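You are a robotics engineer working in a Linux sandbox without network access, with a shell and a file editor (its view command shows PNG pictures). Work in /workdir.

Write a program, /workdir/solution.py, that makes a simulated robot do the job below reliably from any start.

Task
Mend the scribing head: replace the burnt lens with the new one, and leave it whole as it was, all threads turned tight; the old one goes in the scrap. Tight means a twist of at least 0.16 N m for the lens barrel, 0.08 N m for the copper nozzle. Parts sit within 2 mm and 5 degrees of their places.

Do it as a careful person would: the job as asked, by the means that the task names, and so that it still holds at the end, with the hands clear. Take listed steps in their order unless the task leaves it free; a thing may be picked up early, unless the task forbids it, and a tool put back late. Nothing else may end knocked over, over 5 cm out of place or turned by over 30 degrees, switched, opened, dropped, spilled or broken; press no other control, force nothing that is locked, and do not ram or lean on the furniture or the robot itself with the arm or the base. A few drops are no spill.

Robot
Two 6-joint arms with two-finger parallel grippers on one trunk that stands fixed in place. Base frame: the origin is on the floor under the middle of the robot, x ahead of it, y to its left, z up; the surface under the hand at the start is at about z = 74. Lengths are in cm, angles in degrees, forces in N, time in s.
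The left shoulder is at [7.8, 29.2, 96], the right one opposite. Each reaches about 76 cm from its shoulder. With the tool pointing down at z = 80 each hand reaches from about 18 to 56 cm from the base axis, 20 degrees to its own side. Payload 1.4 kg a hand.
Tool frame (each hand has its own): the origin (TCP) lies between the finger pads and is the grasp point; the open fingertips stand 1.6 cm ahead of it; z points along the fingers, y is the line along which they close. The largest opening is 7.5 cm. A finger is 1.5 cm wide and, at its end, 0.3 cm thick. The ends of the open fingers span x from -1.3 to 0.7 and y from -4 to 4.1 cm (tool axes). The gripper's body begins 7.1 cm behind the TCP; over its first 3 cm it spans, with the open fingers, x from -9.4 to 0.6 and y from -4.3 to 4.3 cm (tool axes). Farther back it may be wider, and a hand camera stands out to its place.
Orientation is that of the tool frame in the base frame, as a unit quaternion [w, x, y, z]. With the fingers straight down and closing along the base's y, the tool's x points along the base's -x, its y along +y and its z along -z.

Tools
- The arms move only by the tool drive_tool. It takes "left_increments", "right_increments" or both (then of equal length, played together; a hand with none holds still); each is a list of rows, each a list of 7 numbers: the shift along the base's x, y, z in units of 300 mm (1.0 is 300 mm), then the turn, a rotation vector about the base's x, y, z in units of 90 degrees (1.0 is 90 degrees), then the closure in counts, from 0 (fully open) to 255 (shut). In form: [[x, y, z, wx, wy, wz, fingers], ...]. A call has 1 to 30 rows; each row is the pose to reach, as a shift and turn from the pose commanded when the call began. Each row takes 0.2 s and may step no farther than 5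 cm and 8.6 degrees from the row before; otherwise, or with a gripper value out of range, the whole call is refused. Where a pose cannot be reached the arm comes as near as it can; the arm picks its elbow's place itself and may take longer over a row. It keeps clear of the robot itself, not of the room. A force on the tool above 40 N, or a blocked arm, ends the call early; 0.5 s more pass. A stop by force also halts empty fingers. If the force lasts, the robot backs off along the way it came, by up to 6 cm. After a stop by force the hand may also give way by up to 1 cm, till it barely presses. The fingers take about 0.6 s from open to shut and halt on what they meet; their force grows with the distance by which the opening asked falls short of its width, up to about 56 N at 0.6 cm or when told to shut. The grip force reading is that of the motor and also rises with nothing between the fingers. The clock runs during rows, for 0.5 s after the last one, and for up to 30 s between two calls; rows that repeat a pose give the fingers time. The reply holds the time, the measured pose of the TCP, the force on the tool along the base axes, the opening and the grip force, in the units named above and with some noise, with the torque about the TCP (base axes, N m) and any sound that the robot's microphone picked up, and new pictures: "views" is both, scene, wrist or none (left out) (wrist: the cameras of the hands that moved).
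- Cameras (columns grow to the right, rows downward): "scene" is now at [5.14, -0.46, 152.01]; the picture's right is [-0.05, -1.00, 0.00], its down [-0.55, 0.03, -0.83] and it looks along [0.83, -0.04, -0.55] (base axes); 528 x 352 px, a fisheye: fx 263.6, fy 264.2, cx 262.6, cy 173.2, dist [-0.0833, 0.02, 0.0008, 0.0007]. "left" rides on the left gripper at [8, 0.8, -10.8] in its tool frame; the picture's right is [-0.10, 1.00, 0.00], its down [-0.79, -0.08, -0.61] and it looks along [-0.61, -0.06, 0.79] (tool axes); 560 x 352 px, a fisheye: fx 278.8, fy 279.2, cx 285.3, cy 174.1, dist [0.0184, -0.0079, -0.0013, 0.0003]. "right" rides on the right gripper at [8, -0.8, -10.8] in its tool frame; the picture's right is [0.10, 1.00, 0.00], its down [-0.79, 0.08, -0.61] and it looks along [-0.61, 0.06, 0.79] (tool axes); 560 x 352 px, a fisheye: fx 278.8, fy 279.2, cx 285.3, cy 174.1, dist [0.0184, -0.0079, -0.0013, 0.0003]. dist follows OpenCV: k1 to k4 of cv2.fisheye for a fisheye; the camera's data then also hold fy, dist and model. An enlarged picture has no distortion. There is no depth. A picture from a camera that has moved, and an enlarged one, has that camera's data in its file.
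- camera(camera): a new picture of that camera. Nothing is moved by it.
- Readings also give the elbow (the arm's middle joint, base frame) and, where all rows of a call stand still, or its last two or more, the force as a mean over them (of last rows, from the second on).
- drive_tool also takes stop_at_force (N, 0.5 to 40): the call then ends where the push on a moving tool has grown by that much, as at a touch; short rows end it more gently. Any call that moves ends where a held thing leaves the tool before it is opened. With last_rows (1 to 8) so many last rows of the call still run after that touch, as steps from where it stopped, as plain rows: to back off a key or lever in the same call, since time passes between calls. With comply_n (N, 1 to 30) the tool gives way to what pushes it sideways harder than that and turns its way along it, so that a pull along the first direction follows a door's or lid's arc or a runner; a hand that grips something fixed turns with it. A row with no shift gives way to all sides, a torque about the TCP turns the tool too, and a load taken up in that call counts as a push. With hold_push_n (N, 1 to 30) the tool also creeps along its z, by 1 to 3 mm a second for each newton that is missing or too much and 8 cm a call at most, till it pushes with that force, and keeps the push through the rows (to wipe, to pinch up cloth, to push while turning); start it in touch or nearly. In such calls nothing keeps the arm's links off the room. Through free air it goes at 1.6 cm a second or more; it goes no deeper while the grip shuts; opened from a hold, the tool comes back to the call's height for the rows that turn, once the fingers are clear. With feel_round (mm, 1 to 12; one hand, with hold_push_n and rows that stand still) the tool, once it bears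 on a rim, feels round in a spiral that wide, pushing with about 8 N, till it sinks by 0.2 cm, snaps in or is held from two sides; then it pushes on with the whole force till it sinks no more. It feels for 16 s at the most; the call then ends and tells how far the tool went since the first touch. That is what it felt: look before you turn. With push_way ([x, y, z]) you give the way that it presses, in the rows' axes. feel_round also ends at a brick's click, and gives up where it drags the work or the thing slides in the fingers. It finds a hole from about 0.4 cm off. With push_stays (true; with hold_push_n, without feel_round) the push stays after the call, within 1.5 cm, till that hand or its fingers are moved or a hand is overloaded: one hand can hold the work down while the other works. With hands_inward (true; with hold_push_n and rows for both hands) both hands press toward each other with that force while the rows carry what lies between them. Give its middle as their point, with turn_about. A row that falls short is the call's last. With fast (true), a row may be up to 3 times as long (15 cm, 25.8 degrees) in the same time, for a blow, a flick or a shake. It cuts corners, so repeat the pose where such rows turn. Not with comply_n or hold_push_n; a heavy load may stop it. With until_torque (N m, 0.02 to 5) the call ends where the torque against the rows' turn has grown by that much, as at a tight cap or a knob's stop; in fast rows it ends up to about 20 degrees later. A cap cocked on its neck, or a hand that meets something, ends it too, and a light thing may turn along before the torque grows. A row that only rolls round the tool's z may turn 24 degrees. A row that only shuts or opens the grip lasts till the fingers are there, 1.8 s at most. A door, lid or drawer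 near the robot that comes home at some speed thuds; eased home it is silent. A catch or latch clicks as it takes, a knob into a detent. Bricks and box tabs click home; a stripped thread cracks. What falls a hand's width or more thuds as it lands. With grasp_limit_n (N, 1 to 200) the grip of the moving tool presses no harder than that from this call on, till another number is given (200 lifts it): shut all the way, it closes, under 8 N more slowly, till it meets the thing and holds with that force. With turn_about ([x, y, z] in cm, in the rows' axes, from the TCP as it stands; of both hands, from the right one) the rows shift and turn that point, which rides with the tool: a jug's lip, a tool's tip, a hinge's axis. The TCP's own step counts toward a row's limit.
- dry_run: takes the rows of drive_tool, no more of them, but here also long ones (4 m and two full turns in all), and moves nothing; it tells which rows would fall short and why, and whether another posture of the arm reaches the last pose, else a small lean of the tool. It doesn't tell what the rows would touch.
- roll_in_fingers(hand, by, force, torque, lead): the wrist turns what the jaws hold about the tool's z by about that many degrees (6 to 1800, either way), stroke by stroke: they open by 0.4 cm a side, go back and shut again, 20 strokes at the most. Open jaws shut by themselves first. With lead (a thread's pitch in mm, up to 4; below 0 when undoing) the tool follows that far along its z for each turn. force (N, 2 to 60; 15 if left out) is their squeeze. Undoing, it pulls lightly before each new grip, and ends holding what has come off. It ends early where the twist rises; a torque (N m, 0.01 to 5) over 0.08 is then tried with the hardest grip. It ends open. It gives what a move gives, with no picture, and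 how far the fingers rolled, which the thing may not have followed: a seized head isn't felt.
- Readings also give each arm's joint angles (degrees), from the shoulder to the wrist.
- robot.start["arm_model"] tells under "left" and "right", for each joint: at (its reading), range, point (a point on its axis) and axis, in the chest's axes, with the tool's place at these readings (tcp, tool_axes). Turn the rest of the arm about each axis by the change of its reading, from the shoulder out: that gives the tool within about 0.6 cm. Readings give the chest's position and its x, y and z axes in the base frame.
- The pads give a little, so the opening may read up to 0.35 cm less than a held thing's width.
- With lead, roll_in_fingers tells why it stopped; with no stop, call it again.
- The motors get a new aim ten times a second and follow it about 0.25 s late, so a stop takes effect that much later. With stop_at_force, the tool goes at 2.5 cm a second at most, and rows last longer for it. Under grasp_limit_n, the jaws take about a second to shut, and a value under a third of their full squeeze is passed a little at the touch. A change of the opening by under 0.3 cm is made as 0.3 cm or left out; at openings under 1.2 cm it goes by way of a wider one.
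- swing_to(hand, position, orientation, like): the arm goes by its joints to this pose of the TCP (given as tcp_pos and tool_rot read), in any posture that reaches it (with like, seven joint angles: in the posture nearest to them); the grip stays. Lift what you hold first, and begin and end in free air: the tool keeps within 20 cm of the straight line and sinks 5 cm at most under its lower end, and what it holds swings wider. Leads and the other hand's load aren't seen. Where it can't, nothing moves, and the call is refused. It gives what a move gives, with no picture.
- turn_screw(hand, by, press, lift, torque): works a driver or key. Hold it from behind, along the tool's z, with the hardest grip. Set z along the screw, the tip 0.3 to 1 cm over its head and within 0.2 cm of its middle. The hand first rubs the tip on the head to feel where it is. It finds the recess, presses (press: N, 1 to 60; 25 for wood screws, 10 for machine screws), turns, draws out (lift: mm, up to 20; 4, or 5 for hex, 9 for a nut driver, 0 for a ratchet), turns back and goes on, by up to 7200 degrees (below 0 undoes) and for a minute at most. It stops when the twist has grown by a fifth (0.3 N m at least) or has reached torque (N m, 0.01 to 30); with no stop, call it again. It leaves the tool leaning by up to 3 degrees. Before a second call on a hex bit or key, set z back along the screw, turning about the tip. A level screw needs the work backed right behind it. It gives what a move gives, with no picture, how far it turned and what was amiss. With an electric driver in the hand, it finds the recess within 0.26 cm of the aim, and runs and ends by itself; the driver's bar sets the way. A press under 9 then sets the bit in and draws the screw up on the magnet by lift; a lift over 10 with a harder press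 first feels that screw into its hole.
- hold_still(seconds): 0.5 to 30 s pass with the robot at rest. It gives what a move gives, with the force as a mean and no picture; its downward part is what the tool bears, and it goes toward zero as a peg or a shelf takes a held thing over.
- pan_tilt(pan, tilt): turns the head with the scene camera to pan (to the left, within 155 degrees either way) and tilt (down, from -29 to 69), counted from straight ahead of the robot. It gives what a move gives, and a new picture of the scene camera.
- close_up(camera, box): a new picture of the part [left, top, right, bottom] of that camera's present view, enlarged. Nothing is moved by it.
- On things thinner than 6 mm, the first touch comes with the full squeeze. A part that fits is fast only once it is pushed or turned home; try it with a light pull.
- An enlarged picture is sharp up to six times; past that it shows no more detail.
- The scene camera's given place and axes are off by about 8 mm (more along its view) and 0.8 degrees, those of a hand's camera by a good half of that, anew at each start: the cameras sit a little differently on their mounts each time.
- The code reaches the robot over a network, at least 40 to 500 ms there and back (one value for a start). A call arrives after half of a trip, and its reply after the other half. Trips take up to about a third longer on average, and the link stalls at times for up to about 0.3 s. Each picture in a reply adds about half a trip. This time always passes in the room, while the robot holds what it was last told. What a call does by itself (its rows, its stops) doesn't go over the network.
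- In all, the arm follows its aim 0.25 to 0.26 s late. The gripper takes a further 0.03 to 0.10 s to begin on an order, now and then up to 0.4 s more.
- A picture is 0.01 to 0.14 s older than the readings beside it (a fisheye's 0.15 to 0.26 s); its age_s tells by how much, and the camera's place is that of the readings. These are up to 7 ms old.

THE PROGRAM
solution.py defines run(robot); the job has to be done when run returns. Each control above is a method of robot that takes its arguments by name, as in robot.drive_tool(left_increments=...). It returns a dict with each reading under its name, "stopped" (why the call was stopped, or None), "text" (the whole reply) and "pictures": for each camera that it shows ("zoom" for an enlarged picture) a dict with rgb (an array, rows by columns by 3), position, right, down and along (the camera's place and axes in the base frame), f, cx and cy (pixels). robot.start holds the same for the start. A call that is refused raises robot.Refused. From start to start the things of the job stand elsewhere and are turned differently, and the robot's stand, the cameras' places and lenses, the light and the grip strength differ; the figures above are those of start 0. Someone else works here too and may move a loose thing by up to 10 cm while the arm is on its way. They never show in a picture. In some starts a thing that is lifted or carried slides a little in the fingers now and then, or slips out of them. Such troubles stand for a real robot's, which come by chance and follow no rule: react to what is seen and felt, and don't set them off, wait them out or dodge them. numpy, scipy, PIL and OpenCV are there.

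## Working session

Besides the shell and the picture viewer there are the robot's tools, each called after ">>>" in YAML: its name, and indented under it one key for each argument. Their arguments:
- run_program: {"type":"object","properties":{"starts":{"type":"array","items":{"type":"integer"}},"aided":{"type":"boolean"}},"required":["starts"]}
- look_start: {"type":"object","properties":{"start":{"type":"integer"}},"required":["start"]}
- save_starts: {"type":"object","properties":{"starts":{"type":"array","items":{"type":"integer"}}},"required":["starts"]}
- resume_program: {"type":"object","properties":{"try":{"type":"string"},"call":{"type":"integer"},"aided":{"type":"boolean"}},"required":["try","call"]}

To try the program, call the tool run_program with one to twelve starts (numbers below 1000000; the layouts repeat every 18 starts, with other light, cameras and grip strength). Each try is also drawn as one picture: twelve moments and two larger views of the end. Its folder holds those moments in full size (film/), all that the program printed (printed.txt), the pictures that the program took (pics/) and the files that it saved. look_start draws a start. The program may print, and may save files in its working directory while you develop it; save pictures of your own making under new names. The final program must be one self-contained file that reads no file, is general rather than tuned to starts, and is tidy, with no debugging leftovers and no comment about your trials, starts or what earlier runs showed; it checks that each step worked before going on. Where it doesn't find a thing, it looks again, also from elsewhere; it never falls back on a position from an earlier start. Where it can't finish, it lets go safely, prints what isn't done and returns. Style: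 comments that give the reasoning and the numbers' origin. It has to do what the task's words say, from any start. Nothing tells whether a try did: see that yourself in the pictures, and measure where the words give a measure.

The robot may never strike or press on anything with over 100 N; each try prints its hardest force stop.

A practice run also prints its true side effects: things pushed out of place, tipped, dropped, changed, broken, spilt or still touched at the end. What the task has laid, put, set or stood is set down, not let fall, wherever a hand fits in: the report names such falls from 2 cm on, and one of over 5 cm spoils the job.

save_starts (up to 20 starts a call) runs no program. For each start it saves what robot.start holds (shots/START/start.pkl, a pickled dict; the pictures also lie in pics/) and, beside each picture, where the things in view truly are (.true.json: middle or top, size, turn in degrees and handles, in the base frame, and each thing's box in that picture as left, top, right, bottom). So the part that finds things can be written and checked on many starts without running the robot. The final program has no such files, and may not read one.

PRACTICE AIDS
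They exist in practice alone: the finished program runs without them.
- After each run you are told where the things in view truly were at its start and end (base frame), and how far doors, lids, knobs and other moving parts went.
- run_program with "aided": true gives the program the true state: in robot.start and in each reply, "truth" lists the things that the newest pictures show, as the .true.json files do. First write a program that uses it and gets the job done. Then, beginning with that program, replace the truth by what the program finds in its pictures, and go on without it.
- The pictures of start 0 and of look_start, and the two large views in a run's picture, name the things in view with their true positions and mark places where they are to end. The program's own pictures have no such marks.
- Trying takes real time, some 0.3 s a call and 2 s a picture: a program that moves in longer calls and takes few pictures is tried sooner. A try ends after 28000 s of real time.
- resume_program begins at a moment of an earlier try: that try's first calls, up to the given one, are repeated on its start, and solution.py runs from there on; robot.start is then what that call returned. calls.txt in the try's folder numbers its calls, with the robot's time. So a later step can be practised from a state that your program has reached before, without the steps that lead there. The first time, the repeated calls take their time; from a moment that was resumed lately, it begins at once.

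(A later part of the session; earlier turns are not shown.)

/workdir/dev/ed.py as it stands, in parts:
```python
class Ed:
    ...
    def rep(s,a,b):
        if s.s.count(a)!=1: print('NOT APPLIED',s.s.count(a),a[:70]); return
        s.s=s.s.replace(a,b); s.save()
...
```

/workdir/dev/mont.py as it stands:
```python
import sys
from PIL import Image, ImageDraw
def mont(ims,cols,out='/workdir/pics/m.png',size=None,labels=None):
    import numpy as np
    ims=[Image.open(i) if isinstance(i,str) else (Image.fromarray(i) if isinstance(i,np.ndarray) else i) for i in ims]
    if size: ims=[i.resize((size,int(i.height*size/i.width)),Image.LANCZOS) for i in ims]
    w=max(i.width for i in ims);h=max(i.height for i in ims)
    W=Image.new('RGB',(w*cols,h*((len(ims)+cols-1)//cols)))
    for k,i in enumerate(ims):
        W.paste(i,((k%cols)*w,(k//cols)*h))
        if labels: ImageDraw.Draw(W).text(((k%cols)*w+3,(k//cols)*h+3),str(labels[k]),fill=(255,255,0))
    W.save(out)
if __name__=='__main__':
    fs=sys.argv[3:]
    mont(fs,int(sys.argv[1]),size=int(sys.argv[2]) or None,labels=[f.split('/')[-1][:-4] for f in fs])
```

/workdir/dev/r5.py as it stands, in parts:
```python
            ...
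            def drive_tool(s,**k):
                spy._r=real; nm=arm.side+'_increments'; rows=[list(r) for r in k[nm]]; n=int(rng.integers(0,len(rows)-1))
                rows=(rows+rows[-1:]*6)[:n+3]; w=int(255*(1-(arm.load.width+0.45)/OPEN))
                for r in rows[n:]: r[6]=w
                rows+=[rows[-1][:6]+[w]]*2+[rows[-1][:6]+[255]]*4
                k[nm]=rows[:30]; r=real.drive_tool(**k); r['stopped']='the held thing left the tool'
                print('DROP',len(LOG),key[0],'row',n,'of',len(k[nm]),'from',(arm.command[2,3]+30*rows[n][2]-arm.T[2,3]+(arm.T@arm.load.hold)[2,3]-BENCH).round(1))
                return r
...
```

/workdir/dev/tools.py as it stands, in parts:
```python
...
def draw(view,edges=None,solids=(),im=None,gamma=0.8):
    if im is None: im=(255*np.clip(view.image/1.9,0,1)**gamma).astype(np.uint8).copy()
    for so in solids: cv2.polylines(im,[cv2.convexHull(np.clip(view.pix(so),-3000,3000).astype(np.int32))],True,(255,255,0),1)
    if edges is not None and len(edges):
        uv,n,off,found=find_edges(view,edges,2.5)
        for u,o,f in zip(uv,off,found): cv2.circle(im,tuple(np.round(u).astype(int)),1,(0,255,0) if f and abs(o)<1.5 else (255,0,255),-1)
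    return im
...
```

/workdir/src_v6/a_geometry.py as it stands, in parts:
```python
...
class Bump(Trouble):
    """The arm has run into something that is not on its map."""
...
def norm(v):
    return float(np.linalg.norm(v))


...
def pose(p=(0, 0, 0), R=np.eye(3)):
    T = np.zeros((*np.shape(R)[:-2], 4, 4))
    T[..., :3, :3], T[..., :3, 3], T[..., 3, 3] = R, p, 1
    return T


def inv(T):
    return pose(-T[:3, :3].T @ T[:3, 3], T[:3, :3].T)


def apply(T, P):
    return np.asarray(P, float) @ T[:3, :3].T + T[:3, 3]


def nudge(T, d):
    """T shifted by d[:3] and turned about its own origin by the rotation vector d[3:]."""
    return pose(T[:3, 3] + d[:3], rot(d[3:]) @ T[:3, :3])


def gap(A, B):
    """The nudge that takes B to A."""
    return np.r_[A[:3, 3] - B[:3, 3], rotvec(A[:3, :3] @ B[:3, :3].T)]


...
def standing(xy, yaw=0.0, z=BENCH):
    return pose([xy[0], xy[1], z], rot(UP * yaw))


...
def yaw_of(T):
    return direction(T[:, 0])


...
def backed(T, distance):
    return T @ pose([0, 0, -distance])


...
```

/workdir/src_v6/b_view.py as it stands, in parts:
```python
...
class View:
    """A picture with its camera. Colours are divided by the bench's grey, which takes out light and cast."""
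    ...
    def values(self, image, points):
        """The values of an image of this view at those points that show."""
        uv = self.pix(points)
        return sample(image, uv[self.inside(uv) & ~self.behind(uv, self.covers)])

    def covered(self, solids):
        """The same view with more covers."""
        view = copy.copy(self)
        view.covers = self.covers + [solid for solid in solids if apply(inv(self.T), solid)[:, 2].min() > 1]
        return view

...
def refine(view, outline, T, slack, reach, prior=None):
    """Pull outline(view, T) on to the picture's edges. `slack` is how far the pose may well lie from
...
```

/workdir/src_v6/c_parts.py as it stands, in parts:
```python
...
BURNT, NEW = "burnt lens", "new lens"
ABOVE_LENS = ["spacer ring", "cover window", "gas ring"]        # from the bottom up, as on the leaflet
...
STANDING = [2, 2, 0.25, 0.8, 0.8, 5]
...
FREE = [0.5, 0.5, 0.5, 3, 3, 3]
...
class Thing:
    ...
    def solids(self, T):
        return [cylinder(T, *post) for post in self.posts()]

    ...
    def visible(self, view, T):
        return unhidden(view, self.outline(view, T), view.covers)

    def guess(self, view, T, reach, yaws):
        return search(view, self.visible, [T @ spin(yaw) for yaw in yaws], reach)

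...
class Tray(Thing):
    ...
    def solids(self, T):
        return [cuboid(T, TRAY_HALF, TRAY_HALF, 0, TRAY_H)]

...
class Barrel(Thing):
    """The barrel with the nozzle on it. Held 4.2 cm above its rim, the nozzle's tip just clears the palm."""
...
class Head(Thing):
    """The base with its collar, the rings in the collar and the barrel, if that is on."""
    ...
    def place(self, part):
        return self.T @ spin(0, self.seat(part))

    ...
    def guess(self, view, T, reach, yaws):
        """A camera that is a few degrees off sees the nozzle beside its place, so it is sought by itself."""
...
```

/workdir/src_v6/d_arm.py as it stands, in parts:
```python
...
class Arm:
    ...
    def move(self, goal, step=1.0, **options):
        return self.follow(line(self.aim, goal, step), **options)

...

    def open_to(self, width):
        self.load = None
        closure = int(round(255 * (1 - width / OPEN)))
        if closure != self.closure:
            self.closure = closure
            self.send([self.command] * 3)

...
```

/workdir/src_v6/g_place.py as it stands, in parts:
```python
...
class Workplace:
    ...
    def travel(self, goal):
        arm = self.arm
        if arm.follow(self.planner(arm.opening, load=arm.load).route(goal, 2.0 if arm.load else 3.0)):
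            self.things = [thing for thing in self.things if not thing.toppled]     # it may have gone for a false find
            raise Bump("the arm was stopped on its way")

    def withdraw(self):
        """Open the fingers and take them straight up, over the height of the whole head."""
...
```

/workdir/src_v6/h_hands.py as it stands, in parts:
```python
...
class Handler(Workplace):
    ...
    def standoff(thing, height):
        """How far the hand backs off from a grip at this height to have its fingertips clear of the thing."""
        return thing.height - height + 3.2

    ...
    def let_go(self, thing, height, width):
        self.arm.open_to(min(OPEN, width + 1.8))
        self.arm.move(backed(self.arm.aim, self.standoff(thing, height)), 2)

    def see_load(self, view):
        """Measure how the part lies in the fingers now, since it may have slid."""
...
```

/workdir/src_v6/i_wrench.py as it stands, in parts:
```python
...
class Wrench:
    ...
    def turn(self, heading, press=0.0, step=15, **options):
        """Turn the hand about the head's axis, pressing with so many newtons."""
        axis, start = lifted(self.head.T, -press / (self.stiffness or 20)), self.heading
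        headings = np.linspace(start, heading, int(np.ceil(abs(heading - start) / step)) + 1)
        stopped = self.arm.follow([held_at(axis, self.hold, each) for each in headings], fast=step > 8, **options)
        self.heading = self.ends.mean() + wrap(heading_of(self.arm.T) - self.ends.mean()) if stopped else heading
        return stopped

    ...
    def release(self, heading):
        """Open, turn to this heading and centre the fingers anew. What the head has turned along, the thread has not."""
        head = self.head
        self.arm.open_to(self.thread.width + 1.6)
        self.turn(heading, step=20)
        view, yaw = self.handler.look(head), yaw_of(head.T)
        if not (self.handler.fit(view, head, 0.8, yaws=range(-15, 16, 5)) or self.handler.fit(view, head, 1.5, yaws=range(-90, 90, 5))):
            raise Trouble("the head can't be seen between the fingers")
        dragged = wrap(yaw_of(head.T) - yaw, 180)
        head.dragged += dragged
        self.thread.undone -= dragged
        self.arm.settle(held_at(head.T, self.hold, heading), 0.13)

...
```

```bash
cd /workdir; cat > /tmp/a.py <<'EOF'
import sys; sys.path.insert(0,'/workdir/dev')
from tools import *
from PIL import Image
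d='/workdir/runs/049_start211'
L=pickle.load(open(d+'/log.pkl','rb')); F=pickle.load(open(d+'/fits.pkl','rb'))
fb=[f for f in F if f[0]==147 and f[1]=='barrel'][0]; fh=[f for f in F if f[0]==147 and f[1]=='head'][0]
v0=View(list(L[147][2]['pictures'].values())[0]); C=fb[3]@inv(v0.given)
barrel=Barrel(); head=Head([NEW,*ABOVE_LENS],None); head.T=fh[5]
def load(n):
    p=json.load(open(f'/workdir/runs/048_start211/pics/{n:03d}_zoom.json')); p['rgb']=np.array(Image.open(f'/workdir/runs/048_start211/pics/{n:03d}_zoom.png').convert('RGB'))
    v=View(p); v.T=C@v.given; return v
ims=[]; hold=None
for n in map(int,sys.argv[1:]):
    v=load(n); move=pose(v.eye-fb[3][:3,3]); v.covers=[apply(move,s) for s in fb[7]]
    T=move@(fb[5] if hold is None else hold)
    g=barrel.guess(v,T,0.4,[0]); f=refine(v,barrel.visible,g,FREE,0.3,T); hold=inv(move)@f.T
    vh=v.covered(barrel.solids(f.T)); g=head.guess(vh,head.T,0.6,[0]); h=refine(vh,head.visible,g,STANDING,0.3,standing(g[:2,3],yaw_of(g))); head.T=h.T
    print(n,f'{f.share:.2f} {h.share:.2f}','off',(f.T-head.place(barrel))[:3,3],'axis',np.degrees(f.T[:2,2]),'head',h.T[:3,3],np.degrees(h.T[:2,2]),'eye',v.eye,'sd',np.sqrt(np.diag(f.doubt))[:3])
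    im=draw(v,barrel.visible(v,f.T)); im=draw(vh,head.visible(vh,h.T),(),im); ims.append(cv2.resize(im,(600,600),interpolation=cv2.INTER_AREA))
cv2.imwrite('/workdir/pics/m.png',np.hstack([i[:,130:470] for i in ims[:5]])[...,::-1])
EOF
python3 /tmp/a.py 187 189 191 193 195 199 202 204 206 210 212 214 216 221 223 225 227
```

```text
187 0.80 0.94 off [0.2  0.16 8.52] axis [ 0.08 -0.05] head [36.84  6.7  74.19] [-0.67  0.48] eye [ 29.05  14.15 100.9 ] sd [0.02 0.02 0.02]
189 0.82 0.96 off [0.12 0.23 7.33] axis [0.13 0.39] head [36.85  6.81 74.19] [-0.75  0.51] eye [28.96 14.41 99.66] sd [0.02 0.02 0.02]
191 0.82 0.97 off [0.1  0.18 6.98] axis [-0.53  0.59] head [36.69  6.65 74.22] [-0.78  0.55] eye [28.7  14.31 99.23] sd [0.02 0.02 0.02]
193 0.78 0.97 off [-0.03  0.13  6.9 ] axis [-0.7   0.57] head [36.7   6.63 74.22] [-0.82  0.56] eye [28.58 14.24 99.14] sd [0.02 0.02 0.02]
195 0.76 0.98 off [-0.08  0.03  6.86] axis [-0.56  0.65] head [36.71  6.63 74.23] [-0.82  0.54] eye [28.55 14.15 99.11] sd [0.02 0.02 0.02]
199 0.76 0.96 off [0.1  0.06 7.35] axis [-0.62  0.47] head [36.85  6.83 74.22] [-0.84  0.53] eye [28.79 14.27 99.6 ] sd [0.02 0.02 0.02]
202 0.79 0.97 off [0.03 0.14 7.05] axis [-0.52  0.43] head [36.75  6.69 74.21] [-0.84  0.56] eye [28.69 14.28 99.31] sd [0.02 0.02 0.02]
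204 0.78 0.97 off [0.01 0.16 6.89] axis [-0.63  0.42] head [36.7   6.66 74.23] [-0.86  0.53] eye [28.62 14.27 99.16] sd [0.02 0.02 0.02]
206 0.73 0.98 off [-0.02  0.1   6.72] axis [-0.78  0.7 ] head [36.69  6.65 74.24] [-0.84  0.62] eye [28.56 14.23 98.95] sd [0.02 0.02 0.02]
210 0.79 0.95 off [0.15 0.11 7.44] axis [-0.44  0.44] head [36.82  6.81 74.19] [-0.86  0.61] eye [28.87 14.31 99.69] sd [0.02 0.02 0.02]
212 0.80 0.98 off [0.02 0.23 6.89] axis [-0.64  0.47] head [36.77  6.69 74.23] [-0.91  0.67] eye [28.67 14.35 99.15] sd [0.02 0.02 0.02]
214 0.79 0.96 off [0.06 0.11 6.91] axis [-0.61  0.63] head [36.69  6.63 74.2 ] [-0.85  0.66] eye [28.62 14.21 99.12] sd [0.02 0.02 0.02]
216 0.78 0.98 off [-0.06  0.02  6.86] axis [-0.51  0.52] head [36.7   6.62 74.22] [-0.87  0.65] eye [28.53 14.11 99.12] sd [0.02 0.02 0.02]
221 0.78 0.95 off [0.1  0.07 7.41] axis [-0.43  0.47] head [36.83  6.81 74.2 ] [-0.84  0.59] eye [28.83 14.28 99.68] sd [0.02 0.02 0.02]
223 0.80 0.98 off [-0.04  0.24  6.92] axis [-0.7   0.44] head [36.77  6.69 74.25] [-0.9   0.69] eye [28.58 14.32 99.2 ] sd [0.02 0.02 0.02]
225 0.80 0.96 off [0.05 0.15 6.9 ] axis [-0.62  0.43] head [36.73  6.64 74.18] [-0.9   0.66] eye [28.62 14.23 99.12] sd [0.02 0.02 0.02]
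227 0.77 0.97 off [-0.03  0.09  6.8 ] axis [-0.8   0.62] head [36.7   6.61 74.25] [-0.91  0.69] eye [28.54 14.22 99.04] sd [0.02 0.02 0.02]
```

View /workdir/pics/m.png

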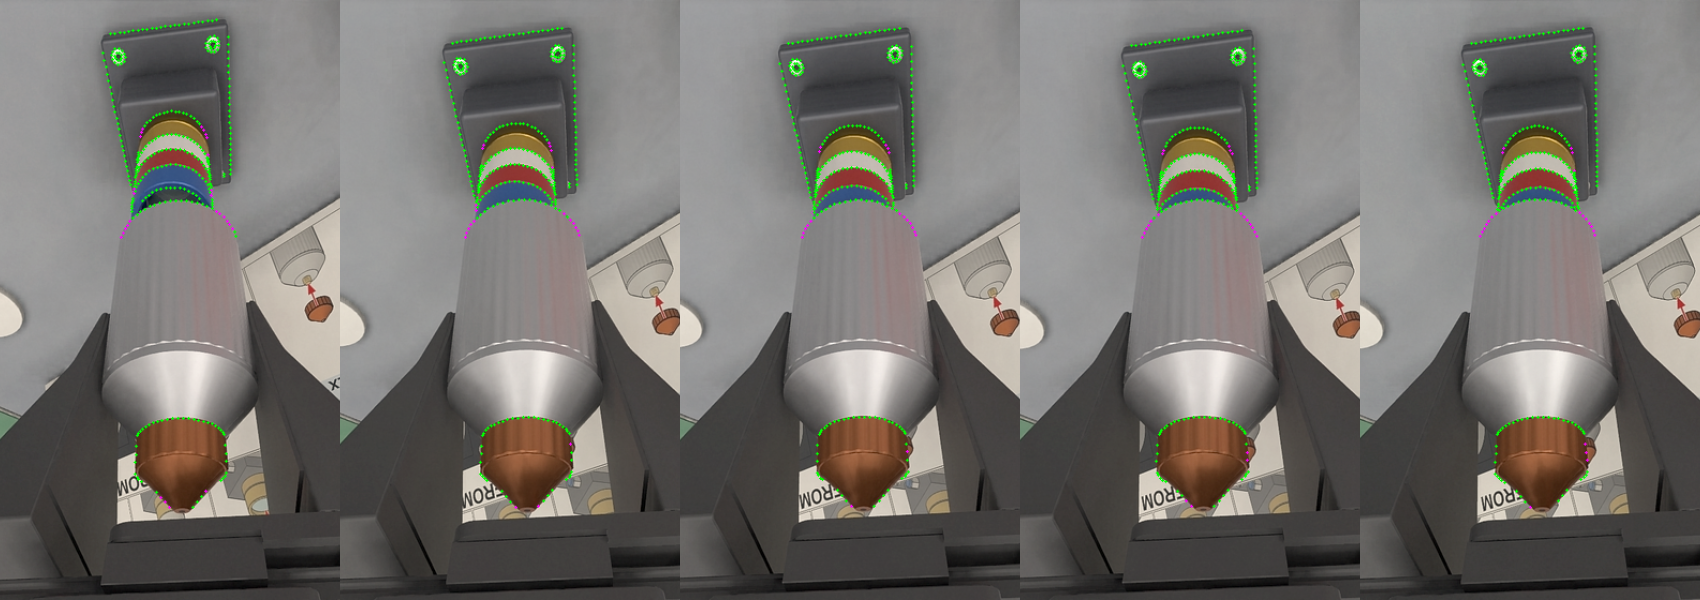

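```bash
cd /workdir; python3 - <<'EOF'
import glob,json
calls=[l.split() for l in open('runs/048_start211/calls.txt')]
calls=[c for c in calls if len(c)>3 and c[3] in('close_up','camera','pan_tilt')]
fs=sorted(glob.glob('runs/048_start211/pics/*.json'))
print(len(calls),len(fs))
fs=fs[len(fs)-len(calls):]
for c,f in list(zip(calls,fs))[8:52]:
    j=json.load(open(f)); print(c[0],c[1],f.split('/')[-1][:8],j.get('position'),end=' | ')
EOF
echo; python3 - <<'EOF'
import glob,re,numpy as np
rows=[]
for d in sorted(glob.glob('/workdir/runs/04[0-9]_start*/dbg.txt')):
    phase=''; 
    for l in open(d):
        p=l.split()
        if len(p)>1 and p[1] in ('put_on','set_down','pick','unscrew','tighten','calibrate'): phase=' '.join(p[1:3])
        if len(p)>1 and p[1]=='lag' and phase=='put_on barrel':
            v=[float(x) for x in re.findall(r'-?\d+\.\d*',l.split('lag')[1])]
            rows.append((d.split('/')[-2],int(p[0]),v[2],v[8],v[-1]))
z=np.array([r[2] for r in rows]); print(len(rows),np.percentile(z,[0,5,50,95,100]))
for r in sorted(rows,key=lambda r:-r[2])[:14]: print(r)
EOF
```

```text
138 141
17 34.5 020_zoom [48.06, 14.03, 101.32] | 19 38.0 023_zoom [46.68, 12.43, 92.73] | 27 53.4 033_zoom [46.42, 12.02, 92.64] | 32 64.6 040_zoom [46.46, 12.13, 92.59] | 37 75.8 047_zoom [46.52, 12.1, 92.66] | 43 88.1 055_zoom [46.56, 12.13, 92.58] | 48 99.2 062_zoom [46.54, 12.05, 92.65] | 53 107.2 069_zoom [29.68, 12.89, 91.93] | 59 115.8 076_zoom [27.55, 14.5, 101.02] | 61 119.0 079_zoom [29.53, 13.03, 92.05] | 64 123.9 082_zoom [29.5, 13.05, 92.87] | 67 131.6 086_zoom [28.96, 2.61, 89.35] | 72 138.7 092_zoom [27.66, 4.38, 95.89] | 75 142.9 096_zoom [27.83, 14.32, 97.06] | 77 145.9 098_zoom [29.56, 12.95, 89.64] | 83 157.9 105_zoom [24.29, 24.06, 86.98] | 88 165.0 111_zoom [23.4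, 26.12, 91.85] | 91 171.5 115_zoom [20.56, 5.86, 91.09] | 95 179.0 120_zoom [23.85, 17.22, 100.23] | 96 179.9 121_left [23.84, 17.22, 100.23] | 99 187.6 124_zoom [36.37, 1.07, 84.72] | 101 189.8 127_zoom [34.78, -0.01, 82.49] | 108 202.4 135_zoom [28.23, 14.51, 89.1] | 110 204.3 137_zoom [28.14, 14.52, 88.24] | 112 205.9 139_zoom [27.75, 14.52, 87.56] | 114 207.5 141_zoom [27.39, 14.33, 87.25] | 116 210.1 143_zoom [27.45, 14.23, 86.55] | 119 213.4 147_zoom [25.91, 15.38, 89.33] | 122 218.5 150_zoom [24.08, 25.78, 93.06] | 124 221.1 152_zoom [24.75, 24.35, 87.05] | 132 235.7 161_zoom [29.71, 13.17, 93.68] | 134 237.9 164_zoom [29.77, 13.2, 92.59] | 136 239.7 166_zoom [29.55, 13.17, 92.16] | 138 241.5 168_zoom [29.32, 12.96, 91.96] | 140 244.3 170_zoom [29.26, 12.96, 91.18] | 143 248.2 173_zoom [27.99, 13.89, 97.13] | 146 252.7 177_zoom [27.85, 4.91, 97.1] | 148 255.7 179_zoom [29.51, 3.11, 88.28] | 155 267.5 187_zoom [29.63, 13.22, 100.52] | 157 269.6 189_zoom [29.61, 13.45, 99.27] | 159 271.6 191_zoom [29.38, 13.34, 98.83] | 161 273.6 193_zoom [29.26, 13.26, 98.74] | 163 275.5 195_zoom [29.24, 13.17, 98.71] | 167 280.6 199_zoom [29.45, 13.31, 99.21] | 
60 [-0.34   -0.3205 -0.045   0.12    0.15  ]
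('043_start166', 141, 0.15, 7.02, 83.77)
('043_start167', 150, 0.13, 6.55, 83.73)
('044_start178', 161, 0.12, 7.69, 83.91)
('045_start184', 144, 0.12, 2.01, 83.85)
('045_start185', 149, 0.12, 6.24, 83.84)
('044_start174', 157, 0.11, 1.33, 83.85)
('044_start176', 145, 0.09, 2.93, 83.88)
('043_start160', 150, 0.08, 1.42, 83.78)
('046_start188', 221, 0.08, 3.45, 83.87)
('049_start211', 153, 0.07, 2.7, 83.85)
('044_start181', 152, 0.06, 1.76, 83.8)
('047_start189', 212, 0.05, -0.17, 83.7)
('043_start159', 148, 0.04, -0.49, 83.86)
('043_start163', 138, 0.04, -3.8, 91.55)
```

```bash
cd /workdir; cat runs/0[2-4]*/dbg.txt | grep TEXT | sed -E 's/^ *[0-9]+ +//; s/-?[0-9]+(\.[0-9]+)?/N/g' | cut -c1-260 | sort | uniq -c | sort -rn | head -20; python3 - <<'EOF'
import glob,re,numpy as np
rows=[];n=0
for d in sorted(glob.glob('/workdir/runs/0[34][0-9]_start*/dbg.txt')):
    prev=''
    for l in open(d):
        p=l.split()
        if len(p)>1 and p[1]=='route': n+=1
        if len(p)>1 and p[1]=='lag' and prev=='route':
            v=[float(x) for x in re.findall(r'-?\d+\.\d*',l.split('lag')[1])]
            rows.append((d.split('/')[-2],int(p[0]),round(float(np.linalg.norm(v[:3])),2),round(float(np.linalg.norm(v[3:6])),2),v[:3]))
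        prev=p[1] if len(p)>1 else ''
z=np.array([r[2] for r in rows]); print(n,[(t,int((z>t).sum())) for t in (0.3,0.4,0.5,0.6,0.8,1)], np.percentile([r[3] for r in rows],[50,90,99]))
for r in sorted(rows,key=lambda r:-r[2])[:14]: print(r)
EOF
sed -n 88,110p runs/048_start211/calls.txt | tr '\n' ';'; awk '$1>=88 && $1<=112' runs/049_start211/dbg.txt | cut -c1-200
```

```text
     10 TEXT ['stopped in row N (right hand): the torque grew by the amount asked; the commanded pose is now the measured one']
      6 TEXT ['the left forearm leant on something, up to N N', 'stops so far: N, the hardest at N N', 'stopped in row N (left hand): the force on the tool passed its limit at N N (the readings are from after the stop); the commanded pose is now the measured one']
      6 TEXT ['the left forearm leant on something, up to N N', 'stops so far: N, the hardest at N N', 'stopped in row N (left hand): the arm was blocked (forearm on something outside); the commanded pose is now the measured one']
      4 TEXT ['the left forearm leant on something, up to N N', 'stops so far: N, the hardest at N N', 'stopped in row N (left hand): the arm was blocked; the commanded pose is now the measured one']
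      2 TEXT ['the left forearm leant on something, up to N N', 'stops so far: N, the hardest at N N', 'stopped in row N (left hand): the arm was blocked (hand on something outside); the commanded pose is now the measured one']
      2 TEXT ['stopped in row N (left hand): the torque grew by the amount asked; the commanded pose is now the measured one']
      1 TEXT ['the left forearm leant on something, up to N N', 'stops so far: N', 'stopped in row N (left hand): the arm was blocked; the commanded pose is now the measured one']
      1 TEXT ["right hand out of reach, approached as far as the arm can: row N (row N: the arm can't take that pose from this posture; short by N cm and N degrees)"]
      1 TEXT ["left hand out of reach, approached as far as the arm can: row N (row N: the arm can't take that pose from this posture; short by N cm and N degrees)"]
2106 [(0.3, 210), (0.4, 90), (0.5, 37), (0.6, 15), (0.8, 4), (1, 4)] [0.38   0.69   2.7962]
('030_start77', 11, 4.06, 31.8, [-3.78, 1.49, -0.09])
('030_start77', 9, 1.99, 16.34, [-0.81, 1.82, -0.02])
('031_start82', 75, 1.16, 2.96, [-0.83, 0.29, 0.75])
('031_start82', 77, 1.02, 2.33, [-0.6, 0.56, 0.61])
('031_start82', 70, 0.78, 1.86, [-0.32, -0.52, 0.48])
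('047_start189', 218, 0.77, 1.88, [0.69, 0.34, 0.08])
('046_start189', 205, 0.73, 1.51, [0.59, 0.16, -0.39])
('032_start129', 143, 0.68, 0.39, [-0.4, -0.41, -0.37])
('046_start189', 181, 0.68, 1.16, [0.42, 0.23, -0.48])
('031_start82', 68, 0.66, 1.36, [-0.52, -0.13, 0.39])
('031_start82', 51, 0.64, 1.71, [0.58, 0.23, 0.13])
('030_start77', 1931, 0.63, 0.46, [-0.63, 0.04, -0.06])
('044_start171', 181, 0.63, 1.59, [0.55, 0.3, 0.1])
('030_start77', 1897, 0.62, 0.24, [-0.6, 0.08, -0.12])
88 165.0 s close_up;89 168.8 s drive_tool;90 171.3 s drive_tool;91 171.5 s close_up;92 173.4 s drive_tool;93 176.8 s drive_tool;94 178.8 s drive_tool;95 179.0 s close_up;96 179.9 s camera;97 182.9 s drive_tool;98 187.3 s drive_tool;99 187.6 s close_up;100 189.6 s drive_tool;101 189.8 s close_up;102 191.2 s drive_tool;103 192.3 s drive_tool;104 193.4 s drive_tool;105 196.7 s drive_tool;106 198.2 s drive_tool;107 202.2 s drive_tool;108 202.4 s close_up;109 204.1 s drive_tool;110 204.3 s close_up;  89   fit new lens 0.00 d [-0.4  -2.95  0.   -0.    0.23 -0.  ] at [23.35 -1.6  74.  ] genuine False
  89   !! the new lens is not where or as it was
  91  inspect  t 173.9
  91   route 5 to [30.86 11.24 92.02] hd -37 lean 15 clear 3.8
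  93   fit head 0.72 d [ 0.06  0.08 -0.11  0.02  0.27 -0.23] at [36.76  6.9  73.97]
  93   fit head 0.72 d [ 0.06  0.08 -0.11  0.02  0.27 -0.23] at [36.76  6.9  73.97]
  93   check False ['new'] False askew False
  93   fit head 0.96 d [ 0.07  0.07 -0.2   0.45  0.78 -0.24] at [36.77  6.88 73.88]
  93   check True [] False askew False
  93    TRUE head [38.0, 7.0, 76.6] y-38 t0; lens [24.5, -6.0, 74.9] y-158 t0; barrel [35.8, -4.9, 78.4] y28 t0; spacer [28.1, 15.0, 76.3] y-69 t0; cover [28.1, 15.0, 77.7] y-69 t0; gas [28.1, 15.0, 7
  93  find_missing  t None
  94   spot new lens 1 [23.1 -6.1 74.8] axis [ 0. -0.  1.] toppled False
  94   scan True [('new lens', 1, [23.1, -6.1, 73.9])]
  94    TRUE head [38.0, 7.0, 76.6] y-38 t0; lens [24.5, -6.0, 74.9] y-158 t0; barrel [35.8, -4.9, 78.4] y28 t0; spacer [28.1, 15.0, 76.3] y-69 t0; cover [28.1, 15.0, 77.7] y-69 t0; gas [28.1, 15.0, 7
  94  pick new lens head t None
  95   route 8 to [23.41 -6.43 79.89] hd -49 lean 6 clear 1.6
  97   fit new lens 0.94 d [ 0.   -0.08  0.69  0.07  0.55  0.02] at [23.1  -6.14 74.61] genuine True
  99   fit new lens 0.89 d [ 0.03 -0.03 -0.01 -0.14 -0.01 -0.02] at [23.12 -6.17 74.6 ] genuine True
 102   squeeze (15, 3.49) True 3.38
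 103  put_on new lens t 191.9
 103   route 14 to [36.92  6.72 83.08] hd -37 lean 7 clear 1.5
 105   fit new lens 0.81 d [-0.1  -0.01  0.1   0.37  1.86 -0.01] at [36.73  6.75 80.79] genuine True
 105   fit head 0.84 d [-0.26 -0.09  0.32  0.   -0.2  -0.5 ] at [36.51  6.8  74.19]
 107   fit new lens 0.52 d [-0.23  0.23  0.36  0.58  2.33 -0.  ] at [36.2   7.05 80.02] genuine True
 107   fit new lens 0.52 d [-0.24  0.24  0.37  0.61  2.36 -0.01] at [36.2   7.05 80.03] genuine True
 107   off None
 108   lag [-0.04  0.03  0.26 -0.19  0.06 -0.12] F [ 0.88 -0.8   3.75] M 0.0 hd -37.0 z 81.48
 109   fit new lens 0.87 d [ 0.12 -0.12 -0.22 -0.55 -1.81  0.  ] at [36.63  6.68 78.86] genuine True
 109   fit head 0.86 d [ 0.1  -0.09 -0.05 -1.06 -1.15  0.12] at [36.61  6.71 74.15]
 109   off [ 0.07 -0.1  -0.09]
 112   fit head 0.82 d [-0.02  0.08  0.1   0.35  0.27  0.02] at [36.59  6.79 74.24]
 112   fit head 0.92 d [ 0.   -0.   -0.01 -0.06  0.05  0.  ] at [36.59  6.79 74.24]
 112   fit new lens 0.84 d [-0.09  0.06  0.1   3.12  2.9   0.01] at [36.47  6.89 79.13] genuine True
 112   check True ['new'] False askew False
 112    TRUE head [38.0, 7.0, 76.6] y-38 t0; lens [38.0, 7.0, 79.7] y-143 t0; barrel [35.8, -4.9, 78.4] y28 t0; spacer [28.1, 15.0, 76.3] y-69 t0; cover [28.1, 15.0, 77.7] y-69 t0; gas [28.1, 15.0, 79
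 112  pick spacer ring with what is on it head t None
```

```bash
cd /workdir; cat > solution.py <<'EOF'
import numpy as np
def run(robot):
    def show(tag, r):
        print(tag, [l for l in r['text'].split('\n') if l and not l.startswith(('right_','chest','head pan','left_elbow','left_grip','left_opening'))])
    show('start', robot.start)
    c = int(round(255*(1-robot.start['left_opening']/7.5)))
    show('still', robot.drive_tool(left_increments=[[0,0,0,0,0,0,c]]*3, views='none'))
    show('up', robot.drive_tool(left_increments=[[0,0,1/30,0,0,0,c],[0,0,2/30,0,0,0,c],[0,0,2/30,0,0,0,c]], views='none'))
    show('down', robot.drive_tool(left_increments=[[0,0,-1/30,0,0,0,c],[0,0,-2/30,0,0,0,c],[0,0,-2/30,0,0,0,c]], views='none'))
EOF
```

```text
(no output)
```

>>> resume_program:
  try: "048_start211"
  call: 103

```text
start 211: the program ran to its end; ended at 196 s after 3 calls; force stops 0; side effects: none; picture: runs/050_start211/film.png
truly, at the start (base frame, cm): scribing head middle [38.0, 7.0, 76.6], turned -39.0 degrees; lens middle [24.9, 1.4, 74.9], turned -162.0 degrees; lens barrel middle [38.0, 7.0, 82.7], turned -39.0 degrees; copper nozzle middle [38.0, 7.0, 87.5], turned -39.0 degrees; scrap top [39.4, 24.2, 74.4], turned 85.0 degrees; scrap tray middle [39.4, 24.2, 75.1], turned -95.0 degrees; lens coaster middle [38.5, -16.0, 74.3], turned -90.0 degrees; leaflet middle [56.2, -0.8, 88.3], turned -92.0 degrees; red hose plug middle [30.3, 46.8, 74.7], turned -180.0 degrees; white hose plug middle [38.7, 46.8, 74.7], turned -180.0 degrees; green hose plug middle [26.1, 48.3, 74.7], turned -180.0 degrees; yellow hose plug middle [34.5, 48.3, 74.7], turned -180.0 degrees; blue hose plug middle [42.9, 48.3, 74.7], turned -180.0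 degrees
truly, at the end (base frame, cm): scribing head middle [38.0, 6.8, 76.6], turned -36.0 degrees; lens middle [23.5, -3.8, 74.9], turned -163.0 degrees; cover window middle [28.0, 14.8, 77.7], turned -68.0 degrees; gas ring middle [28.0, 14.8, 79.1], turned -68.0 degrees; lens barrel middle [35.9, -4.8, 78.4], turned 31.0 degrees; copper nozzle middle [35.9, -4.8, 83.2], turned 31.0 degrees; scrap top [39.4, 24.2, 74.4], turned 85.0 degrees; lens coaster middle [38.5, -16.0, 74.3], turned -90.0 degrees; leaflet middle [56.2, -0.8, 88.3], turned -92.0 degrees; scrap tray middle [39.4, 24.2, 75.1], turned -95.0 degrees
start ['clock: 192.3', 'left_tcp_pos: [23.51, -5.23, 77.23]', 'left_tool_rot: [0.092, 0.937, 0.219, -0.255]', 'left_contact_force: [-1.3, 2.6, -0.2]', 'left_moment: [-0.01, 0.02, 0.0]', 'left_joint angles: [56.4, 39.0, 0.0, 102.4, 38.9, 58.6, -97.4]', "left joints allow a turn about the tool's z of: [0.0, -220.0]"]
still ['clock: 193.6', 'left_tcp_pos: [23.52, -5.23, 77.23]', 'left_tool_rot: [0.092, 0.937, 0.219, -0.255]', 'left_contact_force: [-1.1, 0.6, 1.1]', 'left_mean force: [-0.97, 1.33, 0.41]', 'left_moment: [0.0, -0.02, 0.0]', 'left_joint angles: [56.4, 39.0, 0.0, 102.4, 38.9, 58.6, -97.4]', "left joints allow a turn about the tool's z of: [0.0, -220.0]"]
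up ['clock: 194.9', 'left_tcp_pos: [23.36, -5.21, 79.13]', 'left_tool_rot: [0.091, 0.938, 0.217, -0.255]', 'left_contact_force: [-1.2, 2.1, 0.5]', 'left_moment: [-0.04, 0.02, 0.0]', 'left_joint angles: [56.5, 36.6, 0.0, 101.5, 42.4, 58.6, -97.5]', "left joints allow a turn about the tool's z of: [20.0, -220.0]"]
down ['clock: 196.2', 'left_tcp_pos: [23.38, -5.25, 77.32]', 'left_tool_rot: [0.092, 0.938, 0.218, -0.255]', 'left_contact_force: [0.2, 0.2, 0.6]', 'left_moment: [0.04, -0.01, -0.03]', 'left_joint angles: [56.5, 38.8, 0.0, 102.5, 39.0, 58.6, -97.4]', "left joints allow a turn about the tool's z of: [0.0, -220.0]"]
```

```bash
cd /workdir; cat > solution.py <<'EOF'
import numpy as np
def run(robot):
    c = int(round(255*(1-robot.start['left_opening']/7.5)))
    known=('right_','chest','head pan','left_','clock','left joints','right joints')
    def go(tag,*rows):
        r=robot.drive_tool(left_increments=[[*(np.array(p)/30),0,0,0,c] for p in (*rows,rows[-1],rows[-1])], views='none')
        print(tag,r['left_tcp_pos'],r['left_tool_rot'],r['stopped'],[l for l in r['text'].split('\n') if l and not l.startswith(known)])
    go('still',(0,0,0))
    for d in (0.3,0.7,1.5):
        go(f'in {d}',(-d,0,0)); go('still',(0,0,0)); go('back',(d,0,0))
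    go('in and back',(-1,0,0),(-2,0,0),(-3,0,0),(-1.5,0,0),(0,0,0))
    go('up',(1,0,3)); go('down',(-1,0,-3))
    for k in range(4): go('creep',(-0.25,0,0))
    go('back',(1,0,0))
EOF
```

```text
(no output)
```

>>> resume_program:
  try: "048_start211"
  call: 103

```text
start 211: the program ran to its end; ended at 214 s after 18 calls; force stops 0; side effects: none; picture: runs/051_start211/film.png
truly, at the start (base frame, cm): scribing head middle [38.0, 7.0, 76.6], turned -39.0 degrees; lens middle [24.9, 1.4, 74.9], turned -162.0 degrees; lens barrel middle [38.0, 7.0, 82.7], turned -39.0 degrees; copper nozzle middle [38.0, 7.0, 87.5], turned -39.0 degrees; scrap top [39.4, 24.2, 74.4], turned 85.0 degrees; scrap tray middle [39.4, 24.2, 75.1], turned -95.0 degrees; lens coaster middle [38.5, -16.0, 74.3], turned -90.0 degrees; leaflet middle [56.2, -0.8, 88.3], turned -92.0 degrees; red hose plug middle [30.3, 46.8, 74.7], turned -180.0 degrees; white hose plug middle [38.7, 46.8, 74.7], turned -180.0 degrees; green hose plug middle [26.1, 48.3, 74.7], turned -180.0 degrees; yellow hose plug middle [34.5, 48.3, 74.7], turned -180.0 degrees; blue hose plug middle [42.9, 48.3, 74.7], turned -180.0 degrees
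truly, at the end (base frame, cm): scribing head middle [38.0, 6.8, 76.6], turned -36.0 degrees; lens middle [23.5, -3.8, 74.9], turned -163.0 degrees; cover window middle [28.0, 14.8, 77.7], turned -68.0 degrees; gas ring middle [28.0, 14.8, 79.1], turned -68.0 degrees; lens barrel middle [35.9, -4.8, 78.4], turned 31.0 degrees; copper nozzle middle [35.9, -4.8, 83.2], turned 31.0 degrees; lens coaster middle [38.5, -16.0, 74.3], turned -90.0 degrees; leaflet middle [56.2, -0.8, 88.3], turned -92.0 degrees; scrap tray middle [39.4, 24.2, 75.1], turned -95.0 degrees
still [23.52, -5.23, 77.23] [0.092, 0.937, 0.219, -0.255] None []
in 0.3 [23.52, -5.23, 77.23] [0.092, 0.937, 0.219, -0.255] None ["left hand out of reach, approached as far as the arm can: row 1 (row 1: the arm would meet the robot's body; short by 0.3 cm and 0.0 degrees)"]
still [23.52, -5.23, 77.23] [0.092, 0.937, 0.219, -0.255] None []
back [23.72, -5.26, 77.15] [0.093, 0.937, 0.219, -0.255] None []
in 0.7 [23.47, -5.14, 77.04] [0.091, 0.938, 0.218, -0.255] None ["left hand out of reach, approached as far as the arm can: row 1 (row 1: the arm would meet the robot's body; short by 0.4 cm and 0.0 degrees)"]
still [23.46, -5.14, 77.04] [0.09, 0.938, 0.218, -0.255] None []
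back [24.17, -5.29, 77.19] [0.094, 0.937, 0.219, -0.254] None []
in 1.5 [23.53, -5.21, 77.06] [0.091, 0.937, 0.219, -0.255] None ["left hand out of reach, approached as far as the arm can: row 1 (row 1: the arm would meet the robot's body; short by 0.8 cm and 0.0 degrees)"]
still [23.52, -5.21, 77.06] [0.091, 0.937, 0.219, -0.255] None []
back [24.99, -5.28, 77.25] [0.093, 0.938, 0.218, -0.255] None []
in and back [23.53, -5.08, 77.04] [0.091, 0.937, 0.219, -0.255] None ["left hand out of reach, approached as far as the arm can: row 2 (row 2: the arm would meet the robot's body; short by 0.5 cm and 0.0 degrees)"]
up [24.48, -5.19, 80.07] [0.091, 0.937, 0.219, -0.255] None []
down [23.59, -5.23, 77.21] [0.093, 0.938, 0.218, -0.254] None []
creep [23.58, -5.22, 77.2] [0.093, 0.938, 0.218, -0.254] None []
creep [23.58, -5.22, 77.2] [0.093, 0.938, 0.218, -0.254] None []
creep [23.57, -5.22, 77.19] [0.093, 0.938, 0.218, -0.254] None []
creep [23.57, -5.21, 77.19] [0.093, 0.938, 0.218, -0.254] None []
back [24.45, -5.23, 77.18] [0.093, 0.937, 0.219, -0.254] None []
```

```bash
cd /workdir; cat > dev/lags.py <<'EOF'
import sys; sys.path.insert(0,'/workdir/dev')
from tools import *
out={}
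for d in sorted(glob.glob('/workdir/runs/04[3-79]_start*')):
    try: L=pickle.load(open(d+'/log.pkl','rb'))
    except Exception: continue
    def rd(r,s):
        w,x,y,z=r[s+'_tool_rot']; return pose(r[s+'_tcp_pos'],Rotation.from_quat([x,y,z,w]).as_matrix())
    cmd={s:rd(L[0][2],s) for s in('left','right')}; rows=[]
    for i,(n,k,r) in enumerate(L):
        if n!='drive_tool': continue
        s='left' if 'left_increments' in k else 'right'; inc=np.array(k[s+'_increments'])
        cmd[s]=nudge(cmd[s],inc[-1,:6]*[30,30,30,90,90,90])
        if r['stopped'] or 'out of reach' in r['text']: cmd[s]=rd(r,s); continue
        rows.append([i,s=='left',inc[-1,6],norm(inc[-1,:3])*30,norm(inc[-1,3:6])*90,len(inc),*gap(rd(r,s),cmd[s]),*(inc[-1,:3]*30)])
    out[d.split('/')[-1]]=np.array(rows,float)
pickle.dump(out,open('/tmp/lags.pkl','wb')); print(len(out))
EOF
OMP_NUM_THREADS=1 python3 dev/lags.py; cat > /tmp/b.py <<'EOF'
import pickle,numpy as np
np.set_printoptions(suppress=True,precision=2,linewidth=170)
O=pickle.load(open('/tmp/lags.pkl','rb')); A=np.vstack(list(O.values()))
def cls(A): return {'open long':(A[:,2]<255)&(A[:,3]>5),'open mid':(A[:,2]<255)&(A[:,3]<=5)&(A[:,3]>1.5),'open turn':(A[:,2]<255)&(A[:,3]<=1.5)&(A[:,4]>20),'open small':(A[:,2]<255)&(A[:,3]<=1.5)&(A[:,3]>0)&(A[:,4]<20),'shut long':(A[:,2]==255)&(A[:,3]>5)}
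for n,m in cls(A).items(): print(n,m.sum(),'mean',A[m,6:12].mean(0),'sd',A[m,6:12].std(0),'norm pct',np.percentile(np.linalg.norm(A[m,6:9],axis=1),[50,90,99]))
for gain in (0.2,0.3):
  for name,sel in (('open>1.5',lambda a:(a[:,2]<255)&((a[:,3]>1.5))),('open>1.5|turn',lambda a:(a[:,2]<255)&((a[:,3]>1.5)|(a[:,4]>20)))):
    es=[];res=[];raw=[]
    for k,a in O.items():
        e={0:np.zeros(6),1:np.zeros(6)}
        for r,m,t in zip(a,sel(a),cls(a)['open turn']):
            s=int(r[1])
            if t: res.append(np.linalg.norm((r[6:12]-e[s])[:3])); raw.append(np.linalg.norm(r[6:9])); es.append(np.linalg.norm(e[s][:3]))
            if m: e[s]=e[s]+gain*(r[6:12]-e[s])
    print(gain,name,'offset at strokes',np.percentile(es,[50,90,99,100]),'resid',np.percentile(res,[50,90,99]),'raw',np.percentile(raw,[50,90,99]))
for k,a in list(O.items()):
    m=(a[:,2]<255)&((a[:,3]>1.5)|(a[:,4]>20)); b=a[m]; h=len(b)//2
    if np.linalg.norm(b[h:,6:9].mean(0))>0.12: print(k,m.sum(),b[:h,6:12].mean(0),b[h:,6:12].mean(0))
EOF
python3 /tmp/b.py
```

```text
37
open long 1084 mean [-0.   -0.01 -0.01 -0.01 -0.02  0.  ] sd [0.09 0.09 0.11 0.18 0.2  0.19] norm pct [0.14 0.25 0.39]
open mid 334 mean [-0.01  0.   -0.02  0.02 -0.01  0.  ] sd [0.1  0.08 0.11 0.18 0.25 0.21] norm pct [0.14 0.23 0.39]
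open turn 436 mean [-0.   -0.01  0.02  0.01 -0.01  0.03] sd [0.06 0.05 0.07 0.15 0.14 0.18] norm pct [0.09 0.15 0.21]
open small 806 mean [-0.02 -0.01  0.    0.01  0.01  0.02] sd [0.07 0.07 0.08 0.19 0.18 0.2 ] norm pct [0.12 0.19 0.25]
shut long 270 mean [-0.07 -0.01 -0.05 -0.02  0.15  0.01] sd [0.09 0.1  0.1  0.2  0.21 0.2 ] norm pct [0.16 0.28 0.37]
0.2 open>1.5 offset at strokes [0.06 0.09 0.13 0.13] resid [0.1  0.16 0.24] raw [0.09 0.15 0.21]
0.2 open>1.5|turn offset at strokes [0.05 0.09 0.12 0.13] resid [0.08 0.15 0.25] raw [0.09 0.15 0.21]
0.3 open>1.5 offset at strokes [0.07 0.11 0.17 0.17] resid [0.1  0.16 0.25] raw [0.09 0.15 0.21]
0.3 open>1.5|turn offset at strokes [0.06 0.1  0.14 0.17] resid [0.08 0.15 0.24] raw [0.09 0.15 0.21]
046_start189 67 [ 0.    0.01  0.01  0.03 -0.02 -0.02] [ 0.06  0.08 -0.12 -0.08 -0.21  0.16]
```

```bash
cd /workdir; python3 - <<'EOF'
import sys
sys.path.insert(0,'/workdir/dev')
from ed import Ed
e=Ed('d_arm.py')
e.rep('''    def open_to(self, width):
''','''    def trim(self):
        """Near its own body the robot cuts rows short by up to 0.3 cm without a word, and counts on from there.
        In free air the hand ends some 0.1 cm to any side of its command, so a lag that lasts is such a miscount."""
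        self.command = nudge(self.command, 0.3 * self.lag)

    def open_to(self, width):
''')
e=Ed('g_place.py')
e.rep('''            raise Bump("the arm was stopped on its way")
''','''            raise Bump("the arm was stopped on its way")
        arm.trim()
''')
e=Ed('h_hands.py')
e.rep('''        self.arm.move(backed(self.arm.aim, self.standoff(thing, height)), 2)
''','''        self.arm.move(backed(self.arm.aim, self.standoff(thing, height)), 2)
        self.arm.trim()
''')
e=Ed('i_wrench.py')
e.rep('''        self.turn(heading, step=20)
''','''        self.turn(heading, step=20)
        self.arm.trim()
''')
EOF
for s in 203 206 208; do echo $s; ls runs/048_start$s/pics | grep png | sed 's/_zoom.png//; s/.png//' | tr '\n' ' '; echo; done
```

```text
203
000_left 000_right 000_scene 003_scene 004 005 008 009 012 015 017 021 024 035 042 049 057 064 070 078 080 086 090 096 100 102 111 117 121 123 129 131 133 135 137 141 144 146 154 156 159 162 165 168 174 177 179 184 188 191 193 202 209 215 220 232 257 262 264 278 284 286 293 294 295_left 296 297 299 300 307 
206
000_left 000_right 000_scene 003_scene 004 005 008 009 011 014 016 020 023 033 040 049 059 068 075 082 085 089 095 099 101 104 108 114 117 120 126 132 136 138 145 147 149 153 156 158 165 168 170 172 175 178 181 185 187 189 195 198 202 204 213 221 229 237 245 270 276 279 292 299 301 307 308 313 
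208
000_left 000_right 000_scene 003_scene 004 005 008 009 012 015 017 022 024 038 046 053 060 066 073 079 081 087 091 097 101 103 110 116 120 124 126_right 128_right 131 136 137_right 140_right 143 145 150 152 154 157 160 163 165 173 176 178 181 184 187 193 195 198 203 206 210 212 220 226 235 243 255 286 294 296 318 324 326 331 332 338 
```

```bash
cd /workdir; python3 - <<'EOF'
import cv2,numpy as np,glob
def row(s,ns):
    out=[]
    for n in ns:
        im=cv2.resize(cv2.imread(glob.glob(f'runs/048_start{s}/pics/{n:03d}_*.png')[0]),(260,260),interpolation=cv2.INTER_AREA); cv2.putText(im,f'{s}:{n}',(4,16),0,0.5,(0,255,255),1); out.append(im)
    return np.hstack(out)
cv2.imwrite('pics/m.png',np.vstack([row(203,[123,141,168,193,284,307]),row(206,[138,153,181,204,301,313]),row(208,[120,124,126,128,131,136])]))
EOF
```

```text
(no output)
```

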